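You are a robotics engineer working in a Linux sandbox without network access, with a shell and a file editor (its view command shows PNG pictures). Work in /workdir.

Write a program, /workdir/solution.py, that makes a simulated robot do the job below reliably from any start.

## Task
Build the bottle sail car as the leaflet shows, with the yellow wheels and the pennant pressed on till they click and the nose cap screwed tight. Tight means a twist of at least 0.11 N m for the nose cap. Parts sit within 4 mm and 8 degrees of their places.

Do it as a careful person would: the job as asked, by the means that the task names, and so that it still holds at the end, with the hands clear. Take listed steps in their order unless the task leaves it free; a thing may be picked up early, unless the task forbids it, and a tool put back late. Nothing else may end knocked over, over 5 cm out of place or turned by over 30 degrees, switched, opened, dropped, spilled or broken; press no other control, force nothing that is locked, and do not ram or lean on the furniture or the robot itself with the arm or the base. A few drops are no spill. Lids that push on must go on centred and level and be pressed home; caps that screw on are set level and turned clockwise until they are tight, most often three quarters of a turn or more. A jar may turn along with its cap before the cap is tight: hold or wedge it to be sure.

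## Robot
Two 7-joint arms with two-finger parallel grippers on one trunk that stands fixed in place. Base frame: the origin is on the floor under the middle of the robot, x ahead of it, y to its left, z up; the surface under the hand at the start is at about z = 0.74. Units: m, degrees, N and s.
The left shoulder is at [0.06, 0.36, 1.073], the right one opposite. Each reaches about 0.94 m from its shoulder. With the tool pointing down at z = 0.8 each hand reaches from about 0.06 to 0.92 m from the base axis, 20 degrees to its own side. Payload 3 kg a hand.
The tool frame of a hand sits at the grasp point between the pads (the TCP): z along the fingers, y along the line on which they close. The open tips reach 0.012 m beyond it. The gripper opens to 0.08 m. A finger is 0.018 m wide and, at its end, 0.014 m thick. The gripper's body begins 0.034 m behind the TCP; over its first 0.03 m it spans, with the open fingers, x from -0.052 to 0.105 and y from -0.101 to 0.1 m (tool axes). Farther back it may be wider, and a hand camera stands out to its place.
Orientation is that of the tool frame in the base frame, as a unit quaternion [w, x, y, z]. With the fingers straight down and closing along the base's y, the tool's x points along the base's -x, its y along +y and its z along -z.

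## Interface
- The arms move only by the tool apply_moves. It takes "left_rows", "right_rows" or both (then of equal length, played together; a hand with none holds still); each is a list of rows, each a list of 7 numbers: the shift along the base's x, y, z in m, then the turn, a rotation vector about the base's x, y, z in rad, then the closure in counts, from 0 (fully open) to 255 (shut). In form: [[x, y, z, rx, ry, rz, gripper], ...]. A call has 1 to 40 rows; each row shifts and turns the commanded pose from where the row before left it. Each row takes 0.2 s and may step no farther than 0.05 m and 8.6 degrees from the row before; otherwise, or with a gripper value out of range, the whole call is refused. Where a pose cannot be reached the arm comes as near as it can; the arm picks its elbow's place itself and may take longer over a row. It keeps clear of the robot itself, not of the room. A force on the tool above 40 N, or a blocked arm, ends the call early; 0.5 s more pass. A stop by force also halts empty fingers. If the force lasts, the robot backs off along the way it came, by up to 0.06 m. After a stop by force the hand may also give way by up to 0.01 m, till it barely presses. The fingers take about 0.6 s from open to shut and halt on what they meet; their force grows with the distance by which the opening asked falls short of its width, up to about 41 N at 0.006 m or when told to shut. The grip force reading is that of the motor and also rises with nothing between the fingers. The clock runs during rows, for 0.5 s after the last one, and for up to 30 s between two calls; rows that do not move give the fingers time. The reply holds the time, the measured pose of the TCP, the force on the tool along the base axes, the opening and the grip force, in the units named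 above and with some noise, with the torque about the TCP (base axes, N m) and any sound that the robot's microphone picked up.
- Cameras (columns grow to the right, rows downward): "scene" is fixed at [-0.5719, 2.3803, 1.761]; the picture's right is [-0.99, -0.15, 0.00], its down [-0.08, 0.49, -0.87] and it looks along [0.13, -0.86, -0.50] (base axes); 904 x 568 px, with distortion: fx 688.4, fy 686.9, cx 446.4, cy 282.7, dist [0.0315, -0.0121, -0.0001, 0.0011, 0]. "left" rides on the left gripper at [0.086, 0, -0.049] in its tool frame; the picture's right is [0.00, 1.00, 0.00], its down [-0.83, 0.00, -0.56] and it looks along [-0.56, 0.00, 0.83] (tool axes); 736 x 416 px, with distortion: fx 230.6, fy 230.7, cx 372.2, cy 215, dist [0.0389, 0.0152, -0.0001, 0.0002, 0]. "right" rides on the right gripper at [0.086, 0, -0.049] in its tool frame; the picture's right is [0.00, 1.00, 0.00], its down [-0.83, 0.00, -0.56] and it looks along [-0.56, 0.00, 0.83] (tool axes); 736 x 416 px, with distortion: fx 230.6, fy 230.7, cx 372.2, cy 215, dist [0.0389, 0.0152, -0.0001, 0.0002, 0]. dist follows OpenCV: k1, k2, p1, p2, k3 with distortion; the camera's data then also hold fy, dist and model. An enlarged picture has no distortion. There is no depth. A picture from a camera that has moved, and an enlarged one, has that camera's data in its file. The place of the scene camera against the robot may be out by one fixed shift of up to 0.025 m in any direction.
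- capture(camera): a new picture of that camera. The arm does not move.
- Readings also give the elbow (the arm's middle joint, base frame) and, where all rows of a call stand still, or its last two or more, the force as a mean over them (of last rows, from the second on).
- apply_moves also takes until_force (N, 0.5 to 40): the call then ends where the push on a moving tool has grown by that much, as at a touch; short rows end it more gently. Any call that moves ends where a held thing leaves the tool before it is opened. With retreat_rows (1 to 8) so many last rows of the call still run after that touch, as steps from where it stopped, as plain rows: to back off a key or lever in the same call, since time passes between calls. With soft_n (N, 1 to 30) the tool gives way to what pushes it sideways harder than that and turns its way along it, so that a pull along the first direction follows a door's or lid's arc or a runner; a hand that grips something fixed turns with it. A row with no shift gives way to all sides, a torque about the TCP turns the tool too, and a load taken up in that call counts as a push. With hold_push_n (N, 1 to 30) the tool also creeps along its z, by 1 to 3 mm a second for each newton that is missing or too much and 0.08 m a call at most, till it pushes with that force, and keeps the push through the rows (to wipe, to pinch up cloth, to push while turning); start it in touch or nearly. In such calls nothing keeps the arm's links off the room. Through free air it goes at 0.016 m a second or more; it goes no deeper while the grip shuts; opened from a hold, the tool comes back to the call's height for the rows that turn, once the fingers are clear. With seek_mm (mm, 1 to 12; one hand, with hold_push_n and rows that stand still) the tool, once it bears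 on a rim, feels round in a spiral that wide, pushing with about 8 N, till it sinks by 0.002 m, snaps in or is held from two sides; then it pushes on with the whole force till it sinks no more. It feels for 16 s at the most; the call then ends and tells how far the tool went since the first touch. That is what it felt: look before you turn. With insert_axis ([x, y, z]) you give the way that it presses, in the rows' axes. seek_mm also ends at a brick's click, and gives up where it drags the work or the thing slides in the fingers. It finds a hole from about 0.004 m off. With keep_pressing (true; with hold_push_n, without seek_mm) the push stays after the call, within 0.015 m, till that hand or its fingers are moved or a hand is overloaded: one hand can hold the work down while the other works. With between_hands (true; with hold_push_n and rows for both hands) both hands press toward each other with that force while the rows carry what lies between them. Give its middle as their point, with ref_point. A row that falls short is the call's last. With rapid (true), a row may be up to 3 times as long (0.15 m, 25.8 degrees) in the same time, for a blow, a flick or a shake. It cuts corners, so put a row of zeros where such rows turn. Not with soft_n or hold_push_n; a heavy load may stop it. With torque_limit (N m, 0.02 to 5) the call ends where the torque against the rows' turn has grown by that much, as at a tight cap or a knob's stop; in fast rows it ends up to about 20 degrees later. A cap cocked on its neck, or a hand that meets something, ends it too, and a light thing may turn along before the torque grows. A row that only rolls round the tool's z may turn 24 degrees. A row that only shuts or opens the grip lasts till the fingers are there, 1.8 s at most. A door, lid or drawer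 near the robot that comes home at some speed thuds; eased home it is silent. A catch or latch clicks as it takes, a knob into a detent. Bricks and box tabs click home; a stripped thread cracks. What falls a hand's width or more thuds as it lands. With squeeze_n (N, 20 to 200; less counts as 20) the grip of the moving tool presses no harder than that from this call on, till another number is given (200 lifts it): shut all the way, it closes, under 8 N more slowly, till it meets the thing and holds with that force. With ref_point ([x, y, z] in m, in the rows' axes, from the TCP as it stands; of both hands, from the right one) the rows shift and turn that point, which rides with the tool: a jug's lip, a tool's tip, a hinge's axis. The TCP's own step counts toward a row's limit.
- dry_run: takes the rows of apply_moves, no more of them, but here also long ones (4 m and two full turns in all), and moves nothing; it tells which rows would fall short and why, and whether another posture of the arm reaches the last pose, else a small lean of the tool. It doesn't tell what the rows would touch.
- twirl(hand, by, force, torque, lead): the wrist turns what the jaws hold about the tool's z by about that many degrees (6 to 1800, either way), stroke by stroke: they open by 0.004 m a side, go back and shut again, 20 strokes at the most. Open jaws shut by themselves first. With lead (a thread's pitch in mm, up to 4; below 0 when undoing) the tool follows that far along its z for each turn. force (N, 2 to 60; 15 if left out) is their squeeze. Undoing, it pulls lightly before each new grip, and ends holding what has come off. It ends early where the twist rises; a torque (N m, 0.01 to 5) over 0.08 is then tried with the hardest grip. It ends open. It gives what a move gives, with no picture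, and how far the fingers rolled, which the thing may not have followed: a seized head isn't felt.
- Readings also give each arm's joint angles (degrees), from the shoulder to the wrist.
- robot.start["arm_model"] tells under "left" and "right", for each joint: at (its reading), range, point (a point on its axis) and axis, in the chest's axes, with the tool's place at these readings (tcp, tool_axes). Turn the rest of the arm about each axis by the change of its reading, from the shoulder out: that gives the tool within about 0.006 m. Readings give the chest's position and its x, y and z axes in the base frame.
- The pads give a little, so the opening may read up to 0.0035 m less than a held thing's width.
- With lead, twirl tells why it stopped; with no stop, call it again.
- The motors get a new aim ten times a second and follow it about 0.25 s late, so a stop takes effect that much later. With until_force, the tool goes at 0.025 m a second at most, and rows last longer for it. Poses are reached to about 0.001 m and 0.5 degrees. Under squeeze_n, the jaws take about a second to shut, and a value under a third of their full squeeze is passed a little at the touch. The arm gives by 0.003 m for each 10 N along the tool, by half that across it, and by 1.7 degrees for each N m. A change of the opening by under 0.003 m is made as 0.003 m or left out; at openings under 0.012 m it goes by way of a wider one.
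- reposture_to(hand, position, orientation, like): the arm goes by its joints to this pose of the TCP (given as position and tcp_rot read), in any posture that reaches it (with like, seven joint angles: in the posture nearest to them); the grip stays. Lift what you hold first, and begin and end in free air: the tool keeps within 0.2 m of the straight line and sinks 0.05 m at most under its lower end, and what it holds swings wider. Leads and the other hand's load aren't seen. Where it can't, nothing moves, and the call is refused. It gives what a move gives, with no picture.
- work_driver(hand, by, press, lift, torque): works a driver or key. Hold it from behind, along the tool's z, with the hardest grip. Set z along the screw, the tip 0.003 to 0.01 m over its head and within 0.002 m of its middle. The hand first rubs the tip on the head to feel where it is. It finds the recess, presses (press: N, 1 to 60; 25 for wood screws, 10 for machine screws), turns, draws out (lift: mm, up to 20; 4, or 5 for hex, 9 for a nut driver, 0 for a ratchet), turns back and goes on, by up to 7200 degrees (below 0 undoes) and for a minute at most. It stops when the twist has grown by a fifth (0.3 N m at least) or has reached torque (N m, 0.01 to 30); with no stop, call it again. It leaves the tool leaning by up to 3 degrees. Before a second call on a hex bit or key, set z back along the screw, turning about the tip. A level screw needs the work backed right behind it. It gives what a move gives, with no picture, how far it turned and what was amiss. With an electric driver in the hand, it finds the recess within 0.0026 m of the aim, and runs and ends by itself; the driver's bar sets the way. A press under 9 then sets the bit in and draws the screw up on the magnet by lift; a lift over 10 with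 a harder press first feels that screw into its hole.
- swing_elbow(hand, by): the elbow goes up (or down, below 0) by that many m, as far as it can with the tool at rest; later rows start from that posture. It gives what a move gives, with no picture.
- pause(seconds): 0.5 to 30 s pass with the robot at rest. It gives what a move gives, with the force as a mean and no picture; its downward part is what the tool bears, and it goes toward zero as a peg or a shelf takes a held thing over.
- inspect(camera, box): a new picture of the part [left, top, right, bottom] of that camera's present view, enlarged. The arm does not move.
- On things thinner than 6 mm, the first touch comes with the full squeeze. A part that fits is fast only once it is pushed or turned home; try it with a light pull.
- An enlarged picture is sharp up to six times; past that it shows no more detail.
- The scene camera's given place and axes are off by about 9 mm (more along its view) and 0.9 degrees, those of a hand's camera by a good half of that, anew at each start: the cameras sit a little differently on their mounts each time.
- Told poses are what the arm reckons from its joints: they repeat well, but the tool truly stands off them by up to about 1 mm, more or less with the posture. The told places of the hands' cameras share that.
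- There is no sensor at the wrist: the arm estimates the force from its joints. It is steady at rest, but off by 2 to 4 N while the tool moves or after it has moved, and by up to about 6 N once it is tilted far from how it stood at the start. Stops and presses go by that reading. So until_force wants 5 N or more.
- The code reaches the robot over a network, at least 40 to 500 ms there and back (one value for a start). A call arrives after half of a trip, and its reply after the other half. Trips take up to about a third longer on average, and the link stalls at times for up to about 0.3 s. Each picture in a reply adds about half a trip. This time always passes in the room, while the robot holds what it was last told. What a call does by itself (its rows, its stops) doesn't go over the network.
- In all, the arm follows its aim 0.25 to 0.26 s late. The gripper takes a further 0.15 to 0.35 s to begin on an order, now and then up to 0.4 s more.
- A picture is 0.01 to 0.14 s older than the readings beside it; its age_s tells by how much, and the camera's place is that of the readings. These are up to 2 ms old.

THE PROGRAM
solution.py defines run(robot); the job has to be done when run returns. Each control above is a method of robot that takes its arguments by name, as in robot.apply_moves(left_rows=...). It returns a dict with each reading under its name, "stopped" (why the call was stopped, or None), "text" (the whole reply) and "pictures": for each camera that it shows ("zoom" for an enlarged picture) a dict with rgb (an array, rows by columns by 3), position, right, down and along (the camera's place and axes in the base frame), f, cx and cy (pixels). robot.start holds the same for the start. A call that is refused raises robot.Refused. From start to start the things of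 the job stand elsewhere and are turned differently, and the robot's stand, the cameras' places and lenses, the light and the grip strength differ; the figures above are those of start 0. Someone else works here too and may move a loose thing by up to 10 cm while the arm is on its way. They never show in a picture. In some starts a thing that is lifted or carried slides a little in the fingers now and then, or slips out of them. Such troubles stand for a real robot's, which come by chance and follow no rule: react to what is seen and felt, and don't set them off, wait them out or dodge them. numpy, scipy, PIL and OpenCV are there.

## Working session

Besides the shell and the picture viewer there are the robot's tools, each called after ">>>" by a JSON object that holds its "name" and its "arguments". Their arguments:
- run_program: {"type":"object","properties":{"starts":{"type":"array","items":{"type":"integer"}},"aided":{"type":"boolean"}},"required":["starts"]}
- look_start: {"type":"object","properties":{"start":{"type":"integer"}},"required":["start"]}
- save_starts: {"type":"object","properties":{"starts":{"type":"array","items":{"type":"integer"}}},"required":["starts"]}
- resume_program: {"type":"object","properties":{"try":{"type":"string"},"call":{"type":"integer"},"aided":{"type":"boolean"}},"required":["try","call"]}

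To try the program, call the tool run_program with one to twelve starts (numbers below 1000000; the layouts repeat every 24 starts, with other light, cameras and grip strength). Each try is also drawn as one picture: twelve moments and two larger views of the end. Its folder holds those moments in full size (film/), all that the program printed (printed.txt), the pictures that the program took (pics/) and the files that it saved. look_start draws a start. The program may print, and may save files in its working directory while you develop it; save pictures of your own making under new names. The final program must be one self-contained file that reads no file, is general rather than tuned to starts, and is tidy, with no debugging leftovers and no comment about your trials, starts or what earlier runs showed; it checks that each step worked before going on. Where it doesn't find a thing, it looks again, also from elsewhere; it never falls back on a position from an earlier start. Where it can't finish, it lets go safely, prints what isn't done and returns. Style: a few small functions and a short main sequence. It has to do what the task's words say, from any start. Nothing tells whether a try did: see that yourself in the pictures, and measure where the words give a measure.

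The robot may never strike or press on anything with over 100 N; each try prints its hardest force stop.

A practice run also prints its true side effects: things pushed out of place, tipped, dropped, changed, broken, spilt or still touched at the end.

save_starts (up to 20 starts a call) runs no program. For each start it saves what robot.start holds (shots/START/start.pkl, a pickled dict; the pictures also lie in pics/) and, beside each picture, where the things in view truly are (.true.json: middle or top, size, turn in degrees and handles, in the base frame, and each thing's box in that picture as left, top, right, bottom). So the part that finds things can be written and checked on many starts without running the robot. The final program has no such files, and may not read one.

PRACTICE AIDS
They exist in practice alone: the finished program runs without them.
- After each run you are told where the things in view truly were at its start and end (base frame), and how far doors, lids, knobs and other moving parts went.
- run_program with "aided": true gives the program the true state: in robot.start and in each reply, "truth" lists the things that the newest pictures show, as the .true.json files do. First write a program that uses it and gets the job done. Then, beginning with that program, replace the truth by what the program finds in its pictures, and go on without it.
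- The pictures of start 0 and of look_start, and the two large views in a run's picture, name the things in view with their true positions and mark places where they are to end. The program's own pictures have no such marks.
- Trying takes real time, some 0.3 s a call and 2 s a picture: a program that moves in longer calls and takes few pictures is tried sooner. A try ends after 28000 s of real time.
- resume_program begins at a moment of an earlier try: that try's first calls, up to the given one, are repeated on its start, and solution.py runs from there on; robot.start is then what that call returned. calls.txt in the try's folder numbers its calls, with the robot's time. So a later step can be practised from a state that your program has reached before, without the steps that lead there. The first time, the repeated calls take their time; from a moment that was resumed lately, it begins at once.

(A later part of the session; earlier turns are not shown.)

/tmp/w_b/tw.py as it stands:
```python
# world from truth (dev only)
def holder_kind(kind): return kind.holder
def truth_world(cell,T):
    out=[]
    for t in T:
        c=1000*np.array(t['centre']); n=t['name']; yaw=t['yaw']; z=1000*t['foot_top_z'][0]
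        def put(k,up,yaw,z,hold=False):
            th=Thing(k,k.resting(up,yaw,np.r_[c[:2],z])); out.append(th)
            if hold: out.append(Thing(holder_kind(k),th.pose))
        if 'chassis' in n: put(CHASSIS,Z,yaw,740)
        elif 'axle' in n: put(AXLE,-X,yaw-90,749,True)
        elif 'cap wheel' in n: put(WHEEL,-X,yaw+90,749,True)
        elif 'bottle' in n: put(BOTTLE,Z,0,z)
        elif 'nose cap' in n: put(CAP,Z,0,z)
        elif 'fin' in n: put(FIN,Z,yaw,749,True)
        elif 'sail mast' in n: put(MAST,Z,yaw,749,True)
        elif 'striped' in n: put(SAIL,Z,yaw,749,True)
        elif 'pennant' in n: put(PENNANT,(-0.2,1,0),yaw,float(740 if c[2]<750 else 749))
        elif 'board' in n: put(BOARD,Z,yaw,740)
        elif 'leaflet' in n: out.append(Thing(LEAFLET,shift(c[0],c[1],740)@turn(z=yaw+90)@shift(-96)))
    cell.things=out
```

```bash
cd /workdir && cat src/c_vision.py; cat dev.py; cat mk.py ed.py
```

```text
# ---------------------------------------------------------------- seeing

# colour: hue, the hue's half range, least and greatest saturation
COLOURS = {"teal": (184, 20, 0.3, 2), "wood": (36, 17, 0.2, 0.62), "paper": (0, 999, -1, 0.17), "red": (0, 13, 0.4, 2),
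           "yellow": (48, 9, 0.56, 2), "pink": (329, 17, 0.33, 2), "purple": (272, 22, 0.25, 2),
           "orange": (22, 9, 0.6, 2), "blue": (216, 15, 0.32, 2), "white": (0, 999, -1, 0.17)}
TABLE_TINT = np.array([0.475, 0.5, 0.54])
SWELL = 0.25  # how much thicker or thinner than its model a thing may look


def likeness(rgb, colour):
    """How well pixels match a colour, from 0 to 1. "dark" and "bright" are judged along each row."""
    hue, saturation, value = cv2.split(cv2.cvtColor(rgb, cv2.COLOR_RGB2HSV))
    if colour in ("dark", "bright"):
        low, high = value.min(axis=1, keepdims=True), value.max(axis=1, keepdims=True)
        return (high - value if colour == "dark" else value - low) / (high - low + 0.03)
    if colour not in COLOURS:
        return np.full_like(value, 0.5)
    middle, half, least, greatest = COLOURS[colour]
    margins = [(half - np.abs((hue - middle + 180) % 360 - 180)) / 6, (saturation - least) / 0.1,
               (greatest - saturation) / 0.1, (value - 0.62) / 0.1 if colour == "paper" else (value - 0.07) / 0.04]
    return np.prod(np.clip(np.add(margins, 0.5), 0, 1), axis=0)


class View:
    """A picture without distortion, its camera, and the solids that may block the view."""

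    def __init__(self, picture, mount=np.eye(4), gains=np.ones(3), blockers=()):
        self.rgb = (picture["rgb"] * gains / 255).astype(np.float32)
        self.told = shift(*1000 * np.array(picture["position"]))
        self.told[:3, :3] = Rotation.from_matrix(
            np.c_[picture["right"], picture["down"], picture["along"]]).as_matrix()
        self.camera = self.mounted = self.told @ mount
        self.f, self.centre = picture["f"], np.array([picture["cx"], picture["cy"]])
        self.blockers = list(blockers)
        self.masks = {}

    def pixels(self, points):
        local = moved(inv(self.camera), points)
        return self.f * local[..., :2] / local[..., 2:].clip(min=5) + self.centre

    def scale(self, points):
        """Pixels to the mm at these points."""
        return self.f / moved(inv(self.camera), points)[..., 2].clip(min=5)

    def ray(self, pixel):
        return self.camera[:3, :3] @ np.r_[(np.array(pixel) - self.centre) / self.f, 1]

    def at_height(self, pixel, z):
        eye, ray = place_of(self.camera), self.ray(pixel)
        return eye + ray * (z - eye[2]) / min(ray[2], -1e-3)

    def within(self, pixels, border=0):
        return ((pixels > border) & (pixels < np.array(self.rgb.shape[1::-1]) - 1 - border)).all(axis=-1)

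    def mask(self, colour):
        if colour not in self.masks:
            self.masks[colour] = likeness(self.rgb, colour)
        return self.masks[colour]

    def sample(self, image, points):
        return cv2.remap(image, self.pixels(points).astype(np.float32), None, cv2.INTER_LINEAR)

    def paint(self, bodies, shrink, colour=None):
        """A shrunk picture that is 1 where the bodies would show, or where they would show a colour."""
        canvas = np.zeros(np.array(self.rgb.shape[:2]) // shrink, np.float32)
        shapes = [(moved(pose, solid.corners), solid.colour) for solid, pose in bodies if solid.colour != "crease"]
        for corners, own in sorted(shapes, key=lambda s: -np.linalg.norm(s[0].mean(axis=0) - place_of(self.camera))):
            hull = cv2.convexHull((16 * ((self.pixels(corners) + 0.5) / shrink - 0.5)).astype(np.int32))
            cv2.fillConvexPoly(canvas, hull, float(colour in (None, own)), shift=4)
        return canvas

    def hidden(self, points, bodies):
        """Which of the points lie behind one of the bodies, given as (solid, pose)."""
        hidden = np.zeros(len(points), bool)
        pixels = self.pixels(points)
        for solid, pose in bodies:
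            spread = self.pixels(moved(pose, solid.corners))
            near = ((pixels > spread.min(axis=0)) & (pixels < spread.max(axis=0))).all(axis=1) & ~hidden
            if near.any():
                back = inv(pose)
                hidden[near] = solid.hides(moved(back, place_of(self.camera)), moved(back, points[near]))
        return hidden


def outline(view, solid, pose):
    """Points on a solid's outline in a view (in its own frame), and the outward normals there."""
    pixels = view.pixels(moved(pose, solid.corners))
    ring = cv2.convexHull(pixels.astype(np.float32), returnPoints=False)[:, 0]
    ring = np.r_[ring, ring[0]]
    sides = np.diff(pixels[ring], axis=0)
    lengths = np.linalg.norm(sides, axis=1) + 1e-9
    ends = np.cumsum(lengths)
    along = np.linspace(0, ends[-1], int(np.clip(ends[-1] / 5, 12, 200)), endpoint=False) + 0.01
    side = np.searchsorted(ends, along).clip(max=len(ends) - 1)
    rest = ((ends[side] - along) / lengths[side])[:, None]
    points = solid.corners[ring[side]] * rest + solid.corners[ring[side + 1]] * (1 - rest)
    return points, sides[side][:, ::-1] * (1, -1) / lengths[side, None]


def find_edges(view, pixels, normals, colour, reach):
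    """The likeliest edge of that colour along each normal, within reach pixels: offset and strength."""
    stride = max(1.0, reach / 24)
    offsets = np.arange(-int(reach / stride) - 4, int(reach / stride) + 5) * stride
    grid = pixels[:, None] + offsets[:, None] * normals[:, None]
    tangents = normals[:, None, ::-1] * (1, -1)
    rows = sum(cv2.remap(view.rgb, (grid + k * tangents).astype(np.float32), None, cv2.INTER_LINEAR,
                         borderMode=cv2.BORDER_REPLICATE) for k in (-1.5, 0, 1.5)) / 3
    like, tone = likeness(rows, colour), np.sqrt(rows)
    slope = np.linalg.norm(tone[:, 5:-3] - tone[:, 3:-5], axis=2)
    inside = np.maximum(like[:, :-8], like[:, 2:-6])
    outside = np.minimum(like[:, 8:], like[:, 6:-2])
    strength = slope / (slope + 0.06) * (0.12 + inside) * (1.2 - outside) / 1.34
    if colour == "orange":  # the stars on the label have edges too
        strength *= 1 - 0.8 * np.maximum.accumulate(like[:, :7:-1], axis=1)[:, ::-1]
    peaks = (slope[:, 1:-1] >= slope[:, :-2]) & (slope[:, 1:-1] >= slope[:, 2:])
    offsets = offsets[5:-5]
    best = (strength[:, 1:-1] * peaks * np.exp(-0.7 * (offsets / reach) ** 2)).argmax(axis=1)
    index = np.arange(len(best))
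    before, peak, after = (slope[index, best + k] for k in range(3))
    fraction = np.clip(0.5 * (after - before) / (2 * peak - before - after + 1e-6), -0.5, 0.5)
    return offsets[best] + fraction * stride, strength[index, best + 1] * peaks[index, best]


class Match:
    """The visible outline of a thing in a view, paired with the edges found within reach (mm) of it."""

    def __init__(self, view, thing, reach, bodies):
        solids, pose = [solid for solid in thing.kind.shape if solid.colour], thing.pose
        if thing.kind is BOTTLE and isinstance(thing.carrier, Hand):  # seen so close, its clear ends mislead
            solids = solids[:1]
        points, normals = zip(*(outline(view, solid, pose) for solid in solids))
        colours = np.repeat([solid.colour for solid in solids], [len(p) for p in points])
        points, normals = np.vstack(points), np.vstack(normals)
        world = moved(pose, points)
        seen = view.within(view.pixels(world), 6)
        if seen.any():
            seen[seen] = ~view.hidden(world[seen], view.blockers + bodies)
        self.view, self.thing = view, thing
        self.points, self.normals, self.colours = points[seen], normals[seen], colours[seen]
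        self.scale = float(np.median(view.scale(world)))
        pixels = view.pixels(world[seen])
        self.offsets, self.strengths = np.zeros((2, len(pixels)))
        for colour in set(self.colours):
            some = self.colours == colour
            self.offsets[some], self.strengths[some] = find_edges(
                view, pixels[some], self.normals[some], colour, max(3.0, reach * self.scale))
        self.found = pixels + self.offsets[:, None] * self.normals
        self.slack = max(0.5, 0.2 * self.scale, 0.3 * reach * self.scale)
        self.weights = 120 * self.strengths / max(len(pixels), 60)

    def misses(self, swell):
        """How far the outline, swollen by so many mm, now lies from the edges, in units of the slack."""
        away = self.view.pixels(moved(self.thing.pose, self.points)) - self.found
        return ((away * self.normals).sum(axis=1) + swell * self.scale) / self.slack

    def support(self):
        """How much of the outline lies right on an edge, strong edges counting most."""
        near = np.exp(-(self.offsets / self.slack) ** 2 / 4)
        return (self.strengths ** 0.5 * near).sum() / max(len(near), 60)

    def hits(self, colour=None):
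        """For each point of the outline, or of its part in one colour: does it lie on an edge?"""
        on_edge = (np.abs(self.offsets) < max(1.2, 0.6 * self.scale)) & (self.strengths > 0.2)
        some = self.colours == colour
        return on_edge[some] if some.sum() >= 12 else on_edge


def shows(view, thing, scene, share=0.55):
    """Tells whether enough of a thing's outline, and of its part in the main colour, lies on edges in a view."""
    match = Match(view, thing, 1, [body for each in {thing, *scene} for body in each.bodies()])
    hits = match.hits(thing.kind.colour)
    return len(hits) >= 10 and hits.mean() > share and match.hits().mean() > share - 0.2


def share_of(hits):
    """The share of hits, made smaller where there are few points."""
    return hits.sum() / (len(hits) + 5)


def robust_step(misses, slopes, weights, guess):
    """The change of a guess that cuts the misses most; far ones count for little and the guess is kept small."""
    step = np.zeros_like(guess)
    for softness in np.geomspace(9, 1, 15):
        trust = slopes.T * weights / (1 + (misses + slopes @ step) ** 2 / softness)
        step = -np.linalg.solve(trust @ slopes + np.eye(len(guess)), trust @ misses + guess)
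    return step


def fit(doubts, views, scene, reaches, loose, play, wider=None):
    """Moves things to where they fit the views best. Tells the support, and for each thing its hits.

    doubts gives for each thing a frame, and by how much it may be off along and about that frame's axes.
    Edges are sought within each of the reaches in turn, and then, if the first thing fits poorly, with a wider
    doubt for it; a later search has to do clearly better to count.
    The cameras of the loose views may all be off by one same motion, of about the size of play.
    """
    starts = [(thing, thing.offset, thing.offset @ inv(thing.pose) @ about) for thing, (about, _) in doubts.items()]

    def misses(guess, sizes, matches=()):
        motions, swells = guess.reshape(-1, 7)[:, :6] * sizes, dict(zip(doubts, SWELL * guess[6::7]))
        for (thing, offset, about), motion in zip(starts, motions):
            thing.offset = about @ screw(motion) @ inv(about) @ offset
        for view in loose:
            view.camera = view.mounted @ screw(motions[-1])
        return np.concatenate([[]] + [match.misses(swells[match.thing]) for match in matches])

    def search(reach, sizes):
        guess = np.zeros(7 * len(sizes))
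        for share in (1, 1, 0.6, 0.35, 0.2, 0.1, 0):
            misses(guess, sizes)
            bodies = [body for thing in {*scene, *doubts} for body in thing.bodies()]
            matches = [Match(view, thing, max(1.0, reach * share), bodies) for view in views for thing in doubts]
            if share:
                now, weights = misses(guess, sizes, matches), np.concatenate([match.weights for match in matches])
                slopes = [misses(guess + nudge, sizes, matches) - now for nudge in 0.01 * np.eye(len(guess))]
                guess = guess + robust_step(now, np.array(slopes).T / 0.01, weights, guess)
        hits = [max((np.concatenate([match.hits(colour) for match in matches if match.thing is thing])
                     for colour in (thing.kind.colour, None)), key=share_of) for thing in doubts]
        return sum(match.support() for match in matches), hits, guess, sizes

    best, sizes = None, [size for _, size in doubts.values()] + [play] * bool(loose)
    for first, bar in ((sizes[0], 1.08), (wider, 1.12)):
        if best is None or wider is not None and share_of(best[1][0]) < 0.82:
            for reach in reaches:
                found = search(reach, np.array([first] + sizes[1:]))
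                best = found if best is None or found[0] > bar * best[0] else best
    misses(*best[2:])
    return best[:2]


# ======== dev only
import pickle, base64, time, os
np.set_printoptions(precision=1, suppress=True, linewidth=200)
_N=[0]; _CELL=[None]; _LOG=[None]
def log(*a):
    if _LOG[0] is None: _LOG[0]=open('log.txt' if 'Fake' not in globals() else '/tmp/log.txt','w')
    print('%6.1f'%(_CELL[0].reply['t'] if _CELL[0] else 0),*a,file=_LOG[0],flush=True)
def six(T): return step_between(np.eye(4),T)
def draw(view,things,scene):
    im=(np.clip(view.rgb,0,1)**0.85*255).astype(np.uint8).copy()
    bodies=[b for t in {*scene,*things} for b in t.bodies()]
    for t in things:
        m=Match(view,t,1.0,bodies)
        for p,o,s in zip(view.pixels(moved(t.pose,m.points)),m.offsets,m.strengths):
            ok=abs(o)<max(1.2,0.6*m.scale)
            cv2.circle(im,tuple((p*16).round().astype(int)),16,(0,255,0) if ok and s>0.2 else (255,255,0) if ok else (255,0,0),-1,cv2.LINE_AA,4)
    return im[::-1,::-1]
_fit=fit
def fit(doubts,views,scene,reach,*a,**k):
    before=[t.pose for t in doubts]; t0=time.process_time()
    if _CELL[0] is not None and not getattr(fit,'quiet',False) and 'Fake' not in globals():
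        T=list({*scene,*doubts}); ix=lambda c: T.index(c) if c in T else None
        loose=a[0] if a else ()
        pickle.dump(dict(things=[(t.kind.name,t.pose,ix(t.carrier)) for t in T],doubts=[(ix(t),d) for t,d in doubts.items()],reach=reach,play=tuple(a[1]),wider=a[2] if len(a)>2 else None,
            views=[dict(told=v.told,camera=v.camera,f=v.f,centre=v.centre,loose=v in loose,gains=getattr(v,'gains',np.ones(3)),blockers=[(s.corners,p) for s,p in v.blockers]) for v in views]),open(f'fit{_N[0]+1:03d}.pkl','wb'))
    r=_fit(doubts,views,scene,reach,*a,**k)
    if _CELL[0] is not None and not getattr(fit,'quiet',False):
        _N[0]+=1; dt=time.process_time()-t0
        log(f'  fit#{_N[0]} ({dt:.1f}s)',*[f'{t.kind.name} {s.sum()/max(len(s),1):.2f}/{len(s)} d={step_between(b,t.pose)}' for t,b,s in zip(doubts,before,r[1])])
        cv2.imwrite(f'fit{_N[0]:03d}.jpg',np.hstack([draw(v,list(doubts),scene) for v in views[-2:]])[...,::-1])
    return r
_V=[]
def vdict(v): return dict(told=v.told,camera=v.mounted,f=v.f,centre=v.centre,gains=v.gains,blockers=[(s.corners,p) for s,p in v.blockers])
_vi=View.__init__
def _v(self,picture,mount=np.eye(4),gains=np.ones(3),blockers=()): _vi(self,picture,mount,gains,blockers); self.gains=gains; _V.append(self); del _V[:-4]
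View.__init__=_v
_POST=open('postures.txt' if 'Fake' not in globals() and not os.path.exists('src') else '/dev/null','w')
_call=Cell.call; _init=Cell.__init__
def _i(self,robot): _init(self,robot); _CELL[0]=self; self.n=0
class Cap(Exception): pass
TIME_CAP=2000
def _c(self,control,**a):
    if self.reply['t']>TIME_CAP and 'Fake' not in globals(): raise Cap()
    if control=='swing_elbow': log('swing from',getattr(self,a['hand']).posture,place_of(getattr(self,a['hand']).pose))
    try: _call(self,control,**a)
    except Trouble: log('SLIP/REFUSED',self.reply['text'][-200:].replace('\n',' | ')); raise
    r=self.reply
    if 'Fake' not in globals():
        for h in self.hands:
            if h.side+'_rows' in a: print(h.side,r['t'],*h.posture,*h.pose[:3].ravel().round(4),*h.force,*h.torque,*h.other.force,*h.other.torque,file=_POST,flush=True)
    extra={k:v for k,v in r.items() if k not in ('stops so far','text','pictures','t','stopped','truth') and not k.startswith(('left','right','chest'))}
    opts={k:v for k,v in a.items() if not k.endswith('_rows')}
    if control=='swing_elbow': log('SWING',a,getattr(self,a['hand']).posture,'sag %.0f'%getattr(self,a['hand']).sag(getattr(self,a['hand']).posture,getattr(self,a['hand']).pose),place_of(getattr(self,a['hand']).pose),r['text'][:100].replace('\n',' | '))
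    if 'click' in r.get('text','') or 'crack' in r.get('text','') or 'thud' in r.get('text',''): log('TEXT',r['text'][-300:].replace('\n',' | '))
    if r['stopped'] or extra or opts:
        for h in self.hands:
            if h.side+'_rows' in a: log('    ',h.side[0],len(a[h.side+'_rows']),opts,place_of(h.pose),'w%.1f'%h.width,'F',h.force,'M',r[h.side+'_torque'],r['stopped'] or '',extra or '')
_ask=Cell.ask
def _a(self,control,**a):
    r=_ask(self,control,**a)
    if control=='dry_run' and 'short' in r['text']: log('   DRY',len(list(a.values())[0]),r['text'][:170])
    return r
Cell.ask=_a; Cell.__init__=_i; Cell.call=_c
KINDS={k.name:k for k in list(globals().values()) if isinstance(k,Kind)}; KINDS.update({k.holder.name:k.holder for k in KINDS.values() if k.holder})
def show(a):
    if isinstance(a,Thing): return a.kind.name
    if isinstance(a,Hand): return a.side
    if isinstance(a,Plan): return 'plan(inf)' if a.hand is None else f'plan({a.hand.side} c={a.cost:.2f} w={a.width} at {place_of(a.start).round()} z{a.start[:3,2]} x{a.start[:3,0]} -> {place_of(a.end).round()} z{a.end[:3,2]} x{a.end[:3,0]})'
    if isinstance(a,np.ndarray) and a.shape==(4,4): return f'pose{place_of(a).round()} h{heading(a[:3,0]):.0f}'
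    if isinstance(a,(str,int,float,bool)): return str(a)
    if isinstance(a,(list,tuple)) and not isinstance(a,Seat): return '['+' '.join(map(show,a))+']'
    return ''
def traced(name):
    f=globals()[name]
    def g(*a,**k):
        log(name,*[show(x) for x in a]); t=time.process_time()
        try: r=f(*a,**k)
        except Trouble as e: log(name,'TROUBLE',e); raise
        if name.startswith(('plan_')): log('  ->',show(r),'(%.1fs)'%(time.process_time()-t))
        return r
    globals()[name]=g
for _n in 'set_right check_over nudge study plan_meeting plan_rest plan_nudge lower back_off station make_room line_up slide_in press_on empty_hands set_down grasp put let_go fetch hold plan_regrip plan_work_place insert press screw_on calibrate survey recover look_round'.split():
    if _n in globals(): traced(_n)
def quiet(name):
    f=globals()[name]
    def g(*a,**k):
        fit.quiet=True; t=time.process_time(); real=name=='recognise' and 'Fake' not in globals() and _CELL[0]
        if real:
            _N[0]+=1; rec=dict(things=[(t.kind.name,t.pose) for t in a[0].things],cand=[t.kind.name for t in a[1]],place=a[2],table=(a[0].table,a[0].table_half),play=np.max([h.play for h in a[0].hands],axis=0),own=len(a[3])); _V[:]=a[3]
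        try: r=f(*a,**k)
        finally: fit.quiet=False
        if real:
            pickle.dump(dict(rec,views=[vdict(v) for v in _V]),open(f'rec{_N[0]:03d}.pkl','wb'))
            if _CELL[0].reply['t']>330 or not r or r.vague: cv2.imwrite(f'fit{_N[0]:03d}.jpg',np.hstack([draw(v,[r] if r else [],a[0].things) for v in _V[:2]])[...,::-1])
        if name=='recognise' and _CELL[0]: log('  recognise#%d'%_N[0],a[1][0].kind.colour,a[2].round(),'->',r and (r.kind.name,r.middle.round().tolist(),r.pose[2,:3].round(2).tolist(),round(heading(r.pose[:3,0])),'vague'*bool(r.vague)),'%.1fs'%(time.process_time()-t))
        elif name!='recognise' and not r: log('  GONE',a[1].kind.name)
        return r
    globals()[name]=g
quiet('recognise'); quiet('still_there')
def state(h,tag=''): log(tag,h.side,place_of(h.pose),'w%.1f'%h.width,'F',h.force,'M',h.cell.reply[h.side+'_torque'])
def save(cell,name):
    idx=lambda c: None if c is None else c.side if isinstance(c,Hand) else cell.things.index(c)
    d=dict(things=[(t.kind.name,t.offset,idx(t.carrier),{k:v for k,v in t.__dict__.items() if k not in ('kind','offset','carrier')}) for t in cell.things],reply={k:v for k,v in cell.reply.items() if k not in('pictures','text','arm_model','truth')},hands=[(h.closure,h.mount,h.gains) for h in cell.hands],built={k:idx(v) for k,v in cell.built.items() if v in cell.things},table=(cell.table,cell.table_half))
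    pickle.dump(d,open(f'/tmp/fs/{cell.robot.n}_{name}.pkl' if 'Fake' in globals() else f'state_{name}.pkl','wb'))
    log('SAVED',name,'t=%.2f'%cell.reply['t'])
def resume(cell):
    if 'STATE' in globals():
        p=np.array(cell.robot.start['pictures']['left']['position']); q,cell.tag,b=min(STATE,key=lambda s:np.abs(p-s[0]).sum()); restore(cell,b); cell.ready=True; log('RESUMED',cell.tag)
def restore(cell,blob):
    d=pickle.loads(base64.b64decode(blob))
    cell.things=[Thing(KINDS[n] if n in KINDS else holder_kind(KINDS[n.replace(' holder','')]),o) for n,o,c,e in d['things']]
    for t,(n,o,c,e) in zip(cell.things,d['things']):
        t.carrier=None if c is None else getattr(cell,c) if isinstance(c,str) else cell.things[c]; t.__dict__.update(e)
    for h,(c,m,g) in zip(cell.hands,d['hands']): h.closure,h.mount,h.gains=c,m,g; h.gripping=c==255
    cell.lost=[]
    for h in cell.hands: h.play=TRUED
    for t in cell.things: t.vague=getattr(t,'vague',False)
    if 'built' in d: cell.built={k:cell.things[v] for k,v in d['built'].items()}; cell.table,cell.table_half=d['table']
def peek(cell,pose):
    if 'Fake' in globals(): return
    _N[0]+=1; vs=[h.view(place_of(pose),35) for h in cell.hands]; log('  peek#%d'%_N[0])
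    cv2.imwrite(f'fit{_N[0]:03d}.jpg',np.hstack([draw(v,[],[]) for v in vs])[...,::-1])

_run=run
def run(robot):
    try: _run(robot)
    except Cap: print('DEV CAP; not done:',[n for n in SEATS if n not in _CELL[0].built])
# mk.py [final | exp.py [state.pkl]]
import sys,glob,base64,json,os
src=''.join(open(f).read() for f in sorted(glob.glob('src/?_*.py')))
if sys.argv[1:2]!=['final']:
    src+=open('dev.py').read()
    if len(sys.argv)>2: src+='\nSTATE=%r\n'%[(json.load(open(os.path.dirname(f)+'/pics/000_left.json'))['position'],int(f.split('start')[1].split('/')[0]),base64.b64encode(open(f,'rb').read())) for f in sys.argv[2:]]
    if len(sys.argv)>1: src+=open(sys.argv[1]).read()
open('solution.py','w').write(src)
def sub(f,a,b,n=1):
    import glob
    f=glob.glob(f'/workdir/src/{f}_*.py')[0] if len(f)==1 else f
    s=open(f).read(); assert s.count(a)>=1,(f,a); open(f,'w').write(s.replace(a,b) if n==0 else s.replace(a,b,n))
def cut(f,a,b,new):
    """replace from start of a up to start of b (b None: to the end)"""
    import glob
    f=glob.glob(f'/workdir/src/{f}_*.py')[0] if len(f)==1 else f
    s=open(f).read(); i=s.index(a); j=len(s) if b is None else s.index(b,i+1); open(f,'w').write(s[:i]+new+s[j:])
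```

```bash
cd /workdir && cat t9.py; cat fakeall.sh lg.sh; ls runs | tail -12
```

```text
# [DROP=p] [SEED=k] [FROM=name] t9.py N... : whole job on the kinematic fake, with collision check and mock drops
import sys,time,traceback
exec(open('fake.py').read()); exec(open('tw.py').read())
VERB=os.environ.get('V'); DROP=float(os.environ.get('DROP',0)); FROM=os.environ.get('FROM')
def log(*a):
    if VERB and not str(a[0]).startswith(('push','screw','    ','stroke')): print('%6.1f'%(_CELL[0].reply['t'] if _CELL[0] else 0),*a,flush=True)
    elif a[0] in('nudge','plan_meeting','plan_rest','DROP','lower'): print('    -',*a[:3],flush=True)
_c0=Cell.__init__
def ci(s,robot): _c0(s,robot); robot.cell=s
Cell.__init__=ci
Hand.view=lambda s,*a,**k: None
fit=lambda d,*a,**k:(1,[np.ones(20)]*len(d))
os.makedirs('/tmp/fs',exist_ok=True)
def resume(cell):
    if FROM:
        b=open(FROM if '/' in FROM else f'/tmp/fs/{cell.robot.n}_{FROM}.pkl','rb').read(); restore(cell,base64.b64encode(b)); cell.ready=True
        cell.robot.r=cell.reply=pickle.loads(b)['reply']
        for h in cell.hands: h.read()
def get_bearings(cell):
    truth_world(cell,truths.load(cell.robot.n)); cell.lost=[]; cell.built={'chassis':cell.all(CHASSIS)[0]}
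    for h in cell.hands: h.play=TRUED
    xs=np.vstack([t.corners for t in cell.things]); cell.table_half=725; cell.table=shift(min(xs[:,0].min()-5,470),np.clip(0,xs[:,1].max()-700,xs[:,1].min()+700))
def survey(cell,kit=None):
    for h in cell.hands: park(h)
    for t in list(cell.lost):
        t.pose=settled(cell,t,swung(t.pose,max(t.kind.stops+t.kind.falls,key=lambda u:unit(u)@t.pose[2,:3]),Z)); cell.note(t)
def study(cell,thing): thing.vague=False
_g=grasp
def grasp(plan,thing):
    plan.hand.expect=plan.width-1
    return _g(plan,thing)
_pn=plan_nudge
def plan_nudge(cell,thing):
    p=_pn(cell,thing)
    if p.hand: p.hand.expect=0; cell.robot.nudge=thing,p
    return p
_take=take
def take(plan,thing):
    had=thing.carrier is plan.hand; r=_take(plan,thing); cell=plan.hand.cell; rng=cell.robot.rng
    if r and not had and rng.random()<DROP and cell.robot.drops[thing]<2 and (thing is not cell.car or len(cell.built)==1):
        cell.robot.drops[thing]+=1; c=thing.middle; cell.lose(thing); ups=thing.kind.stops+thing.kind.falls
        if thing.kind is PENNANT: ups=ups[:2]
        others=np.vstack([t.skin for t in cell.things])
        for k in range(500):
            pose=turn(z=rng.uniform(0,360))@swung(np.eye(4),ups[rng.integers(len(ups))],Z)@shift(*-thing.kind.middle)
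            thing.pose=settled(cell,thing,shift(*c[:2]+rng.normal(0,25+k/3,2))@pose)
            if footing(cell,thing.skin,others)>2.5: break
        log('DROP',thing.kind.name,(thing.middle.round().tolist(),thing.pose[2,:3].round(1).tolist())); plan.hand.expect=0
        raise Trouble('slipped')
    return r
_am=Fake.apply_moves
def why(room,tool,posture):
    h=room.hand; cell=h.cell; corners,balls=moved(tool,room.corners),arm_balls(h.arm,posture,tool); arm=balls[:6]
    d=np.linalg.norm(balls[:,None]-room.balls,axis=2)-ELBOW_ROOM[:,None]-ELBOW_ROOM
    t=dict(floor=(corners[:,2]-cell.floor(corners)).min(),armfloor=arm[:,2].min()-TABLE-62,wall=cell.inset(corners)[1].min()-10,armwall=(cell.inset(arm)[1]-WALL_ROOM).min(),armthing=room.tree.query(arm)[0].min()-62)
    t['balls%s'%(tuple(map(int,np.unravel_index(d.argmin(),d.shape))),)]=d.min()
    sol=fingers(round(h.width))+HAND_BODY
    for o in cell.things:
        if o not in h.load: p=moved(inv(tool),o.skin); g=[s.distance(p).min() for s in sol]; t[o.kind.name+'/%d'%np.argmin(g)]=min(g)
    p=moved(inv(tool)@h.other.pose,hand_skin(round(h.other.width))); t['otherhand']=min(s.distance(p).min() for s in sol)
    return ' '.join('%s %.0f'%kv for kv in sorted(t.items(),key=lambda kv:kv[1])[:2])+' |all %.0f'%room.at(tool,posture)
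_tr=travel
def travel(hand,goal,legs=None):
    try: return _tr(hand,goal,legs)
    except Trouble as e:
        room=Room(hand,hand.width,hand.other,hand.load); q,st=hand.arm.solve(goal)
        print('   NOWAY',[f.name for f in traceback.extract_stack() if f.name not in('g','<module>','run','persist','fill','<genexpr>')][-4:-1],'from',place_of(hand.pose).round(),why(room,hand.pose,hand.posture),'to',place_of(goal).round(),why(room,goal,q[0]),'strain',st,hand.posture.round(),q[0].round(),flush=True); raise
def clash(s,h,poses):
    c=s.cell; nud=getattr(s,'nudge',None); room=Room(h,max(h.width,0),h.other,ignore=[nud[0]] if nud else []); worst=(0,'')
    for T,q in poses:
        g=room.at(T,q)
        if g<min(-1.3,worst[0]): worst=g,why(room,T,q)
        for t in h.load:
            P=T@inv(h.pose)@t.pose; pts=moved(P,t.kind.skin); g=(pts[:,2]-c.floor(pts,-2)).min()
            if g<min(-2.5,worst[0]): worst=g,t.kind.name+' floor'
            for o in c.things:
                if o in h.load or o in c.built.values() or 'holder' in o.kind.name or o.kind is BOARD or np.linalg.norm(o.middle-moved(P,t.kind.middle))>o.kind.radius+t.kind.radius: continue
                g=min(sol.distance(moved(inv(o.pose),pts)).min() for sol in o.kind.shape)
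                if g<min(-1,worst[0]): worst=g,t.kind.name+' '+o.kind.name
    if worst[1]: print('   CLASH %s %s %.1f t=%.0f in'%(h.side,worst[1],worst[0],s.r['t']),[f.name for f in traceback.extract_stack() if f.name not in('g','am','follow','go','_c','call','_a','ask','clash','<module>','run','persist','fill')][-4:],flush=True)
def am(s,**k):
    c=s.cell; s.trace=[]
    r=dict(_am(s,**k)); r['text']=''; r.pop('heard',0); r['stopped']=None
    for h in c.hands:
        if h.side+'_rows' in k:
            if not ('until_force' in k and traceback.extract_stack()[-9].name=='lower' or any(f.name in('lower','push') for f in traceback.extract_stack())): clash(s,h,s.trace[::2]+s.trace[-1:])
            T=s.trace[-1][0]
            if getattr(s,'nudge',None) and gap_between(T,s.nudge[1].end)[0]<1: t,p=s.nudge; t.pose=shift(*(place_of(p.end)-place_of(p.start))*46/55)@t.pose; s.done=True
            elif getattr(s,'done',0): s.nudge=None; s.done=False
            for t in h.load:
                if t.carrier is h and t.kind in (WHEEL,PENNANT):
                    for n,seat in SEATS.items():
                        if seat.kind is t.kind and n not in c.built and seat.base in c.built and np.linalg.norm(place_of(T@t.offset)-place_of(c.seat_pose(seat)))<1.6: r['heard']='snap'
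            if 'torque_limit' in k:
                s.turned=getattr(s,'turned',0)+5
                if s.turned>10: r['stopped']='torque'
    s.r=r
    return r
Fake.apply_moves=am
for n in map(int,sys.argv[1:]):
    r=Fake(n); r.n=n; r.rng=np.random.default_rng([n,int(os.environ.get('SEED',0))]); r.drops=collections.Counter(); t=time.time(); print('== layout',n,flush=True)
    try: run(r)
    except Exception: traceback.print_exc()
    print('   built',len(r.cell.built)-1,'sim %.0f s, calls %d, cpu %.0f s'%(r.r['t'],r.calls,time.time()-t),'swings',getattr(r,'swings',0),flush=True)
#!/bin/bash
# fakeall.sh tag layouts... (env DROP, SEED) : runs on a snapshot in the background
tag=$1; shift; rm -rf /tmp/w_$tag; mkdir -p /tmp/w_$tag/out; cd /workdir; cp -r src dev.py lib.py fake.py tw.py t9.py truths.py /tmp/w_$tag/; ln -s /workdir/shots /tmp/w_$tag/shots; cd /tmp/w_$tag; sed -i "s#/workdir/#/tmp/w_$tag/#g" lib.py fake.py
export OMP_NUM_THREADS=1
printf '%s\n' "$@" | nohup xargs -P 2 -I{} sh -c 'timeout 900 python t9.py {} > out/{}.txt 2>&1' > /dev/null 2>&1 &
# lg.sh rundir t0 t1
awk -v t=$2 -v u=${3:-99999} '$1>t && $1<u' runs/$1/log.txt | grep -v -E "back_off|let_go|survey|make_room|station|plan_work|fetch|slide_in|until_force.: 8|squeeze_n| (grasp|line_up|hold|put) TROUBLE" | sed -E 's/plan\((left|right) c=[0-9.]+ w=([0-9.]+) at (\[[^]]*\]) (z\[[^]]*\]).*\) /plan(\1 w\2 \3 \4) /; s/ \([0-9.]+s\)//; s/ +/ /g; s/ M \[[^]]*\]//' | cut -c1-170
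026_start126
026_start128
027_start125
027_start126
027_start128
028_start125
028_start126
028_start128
029_start125
030_start154
030_start155
030_start156
```

```bash
cd /workdir && grep -l "SLIP" runs/*/log.txt | while read f; do echo "== $f"; grep -B3 -A0 "SLIP" $f | grep -v "DRY" | cut -c1-190 | tail -8; done 2>/dev/null | tail -90
```

```text
== runs/024_start73/log.txt
 467.4      r 1 {'squeeze_n': 200} [ 754.7 -372.5  908.7] w7.3 F [-0.7 -1.6 -0.4] M [0.22, 0.01, -0.06]  
 469.2   fit#56 (0.2s) mast 0.95/19 d=[ 0.2 -0.1 -0.2 -0.   0.1 -0.2]
 469.2 line_up plan(right c=0.00 w=7.6 at [ 755. -371.  909.] z[ 0. -0. -1.] x[ 0. -1.  0.] -> [667. -45. 917.] z[ 0.  0. -1.] x[-0.4 -0.9 -0. ]) mast 
 473.9 SLIP/REFUSED hest axes: [[1.0, 0.0001, -0.0001], [-0.0001, 1.0, 0.0001], [0.0001, -0.0001, 1.0]] | heard: thud | stopped in row 14 (right hand): the held thing left the tool; the comm
== runs/024_start80/log.txt
 294.8   fit#37 (0.3s) bottle 0.46/76 d=[-1.3  0.9  0.3  0.3  0.2  0.3]
 294.8 put plan(left c=0.16 w=26 at [613. 208. 863.] z[ 0.  0. -1.] x[-0.8 -0.6 -0. ] -> [620. 690. 864.] z[-0.  0. -1.] x[ 0.3 -1.  -0. ]) bottle
 298.9 SLIP/REFUSED 01, 0.0003, 1.073] | chest axes: [[1.0, 0.0001, 0.0], [-0.0001, 1.0, -0.0001], [0.0, 0.0001, 1.0]] | stopped in row 11 (left hand): the held thing left the tool; the comm
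--
 518.3      r 1 {'squeeze_n': 200} [ 707.1 -116.9  828.2] w12.6 F [ 1.2 -0.4  0.1] M [0.15, 0.14, 0.08]  
 520.0   fit#58 (0.3s) sail 0.78/85 d=[ 1.5 -0.5 -7.5  1.9 -0.2  5. ]
 520.0 line_up plan(right c=0.12 w=13 at [ 705. -118.  830.] z[-0.   0.2 -1. ] x[ 0.2 -1.  -0.2] -> [726.  74. 903.] z[-0.   0.2 -1. ] x[ 0.1 -1.  -0.2]) sail 
 522.9 SLIP/REFUSED ion: [0.0, 0.0001, 1.073] | chest axes: [[1.0, 0.0, -0.0001], [0.0, 1.0, 0.0], [0.0001, 0.0, 1.0]] | stopped in row 5 (right hand): the held thing left the tool; the comm
== runs/030_start154/log.txt
 370.8      l 9 {'until_force': 6} [705.7 143.5 781.1] w41.0 F [-0.6  0.  -0.5] M [-0.28, 0.24, 0.03]  
 370.8   fit#47 (1.0s) axle 0.83/371 d=[ 0.3  0.1 -0.2 -0.2  0.  -0.1] chassis 0.99/122 d=[ 0.2  0.  -0.4  0.3 -0.1 -0. ]
 370.8 stands 64.87613164848504 0.7965367457551428
 374.5 SLIP/REFUSED st position: [0.0, -0.0, 1.0732] | chest axes: [[1.0, 0.0, 0.0], [0.0, 1.0, 0.0], [0.0, 0.0, 1.0]] | stopped in row 10 (left hand): the held thing left the tool; the comm
== runs/030_start156/log.txt
 456.3      l 1 {'squeeze_n': 200} [617.  409.2 770.3] w41.0 F [ 0.  -0.8  1.1] M [-0.02, 0.09, 0.03]  
 457.9   fit#72 (0.6s) axle 0.84/70 d=[ 0.1  1.2  1.5  0.3  1.4 -0.7]
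 457.9 line_up plan(left c=1.43 w=42 at [616. 407. 770.] z[ 0.5 -0.  -0.9] x[ 0.9 -0.   0.5] -> [596. 116. 776.] z[-0.  -0.5 -0.9] x[-0.  -0.9  0.5]) axle 
 464.9 SLIP/REFUSED 0001, 1.0728] | chest axes: [[1.0, 0.0, 0.0001], [0.0, 1.0, 0.0], [-0.0001, 0.0, 1.0]] | heard: thud | stopped in row 25 (left hand): the held thing left the tool; the co
```

```bash
cd /workdir && ./lg.sh 030_start154 366 440 | head -60; grep -n "374\.\|375\.\|376\.\|377\." runs/030_start154/calls.txt | head
```

```text
 366.8 fit#46 axle 0.89/363 d=[ 0.1 -0.4 0.1 0. 0.1 -0.1] chassis 0.99/118 d=[ 0. 0.2 0.1 0.1 0.1 -0. ]
 370.8 l 9 {'until_force': 6} [705.7 143.5 781.1] w41.0 F [-0.6 0. -0.5] 
 370.8 fit#47 axle 0.83/371 d=[ 0.3 0.1 -0.2 -0.2 0. -0.1] chassis 0.99/122 d=[ 0.2 0. -0.4 0.3 -0.1 -0. ]
 370.8 stands 64.87613164848504 0.7965367457551428
 374.5 SLIP/REFUSED st position: [0.0, -0.0, 1.0732] | chest axes: [[1.0, 0.0, 0.0], [0.0, 1.0, 0.0], [0.0, 0.0, 1.0]] | stopped in row 10 (left hand): the held thing lef
 374.5 TROUBLE something slipped out of the left hand
 374.5 recover 
 378.7 lower right
 381.2 r 14 {'until_force': 6} [650.2 10.3 780.4] w63.4 F [ 0.7 0.6 -1.9] stopped in row 10 (right hand): the force on the tool changed by as much as was asked; the comma
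 384.9 SAVED front_axle t=384.90
 396.6 recognise#48 teal [620. 3. 780.] -> ('chassis', [643.0, 41.0, 763.0], [0.0, -0.09, 1.0], 180, 'vague') 4.4s
 396.6 recognise#49 red [689. 139. 780.] -> ('axle', [712.0, 89.0, 754.0], [-0.99, 0.0, 0.17], 91, '') 2.1s
 396.6 -> [pose[643. 42. 761.] h180 [pennant axle]]
 396.6 grasp plan(right w16 [491. -30. 756.] z[-0. -0. -1.]) pennant
 417.3 fit#50 pennant 0.96/233 d=[ 0.4 1.4 -0.1 -0.3 -0.1 0.1]
 423.4 fit#51 pennant 0.80/134 d=[ 0. 0.2 -0.9 0.4 -0.1 -0.2]
 423.4 put plan(right w16 [491. -30. 756.] z[-0. -0. -1.]) pennant
 429.9 fit#52 pennant 0.81/134 d=[ 0.4 -0.5 0.3 -0.2 -0. 0. ]
 433.1 r 9 {'until_force': 7} [ 546.9 -465.3 756.4] w15.2 F [-0.3 -1.6 0. ] 
 435.9 fit#53 pennant 0.96/233 d=[ 0.1 -0.3 -0.5 -0.3 -0.6 0.4]
 435.9 grasp plan(left w42 [711. 124. 760.] z[ 0. -0.2 -1. ]) axle
196:196 374.5 s apply_moves
197:197 375.9 s apply_moves
198:198 377.5 s apply_moves
```

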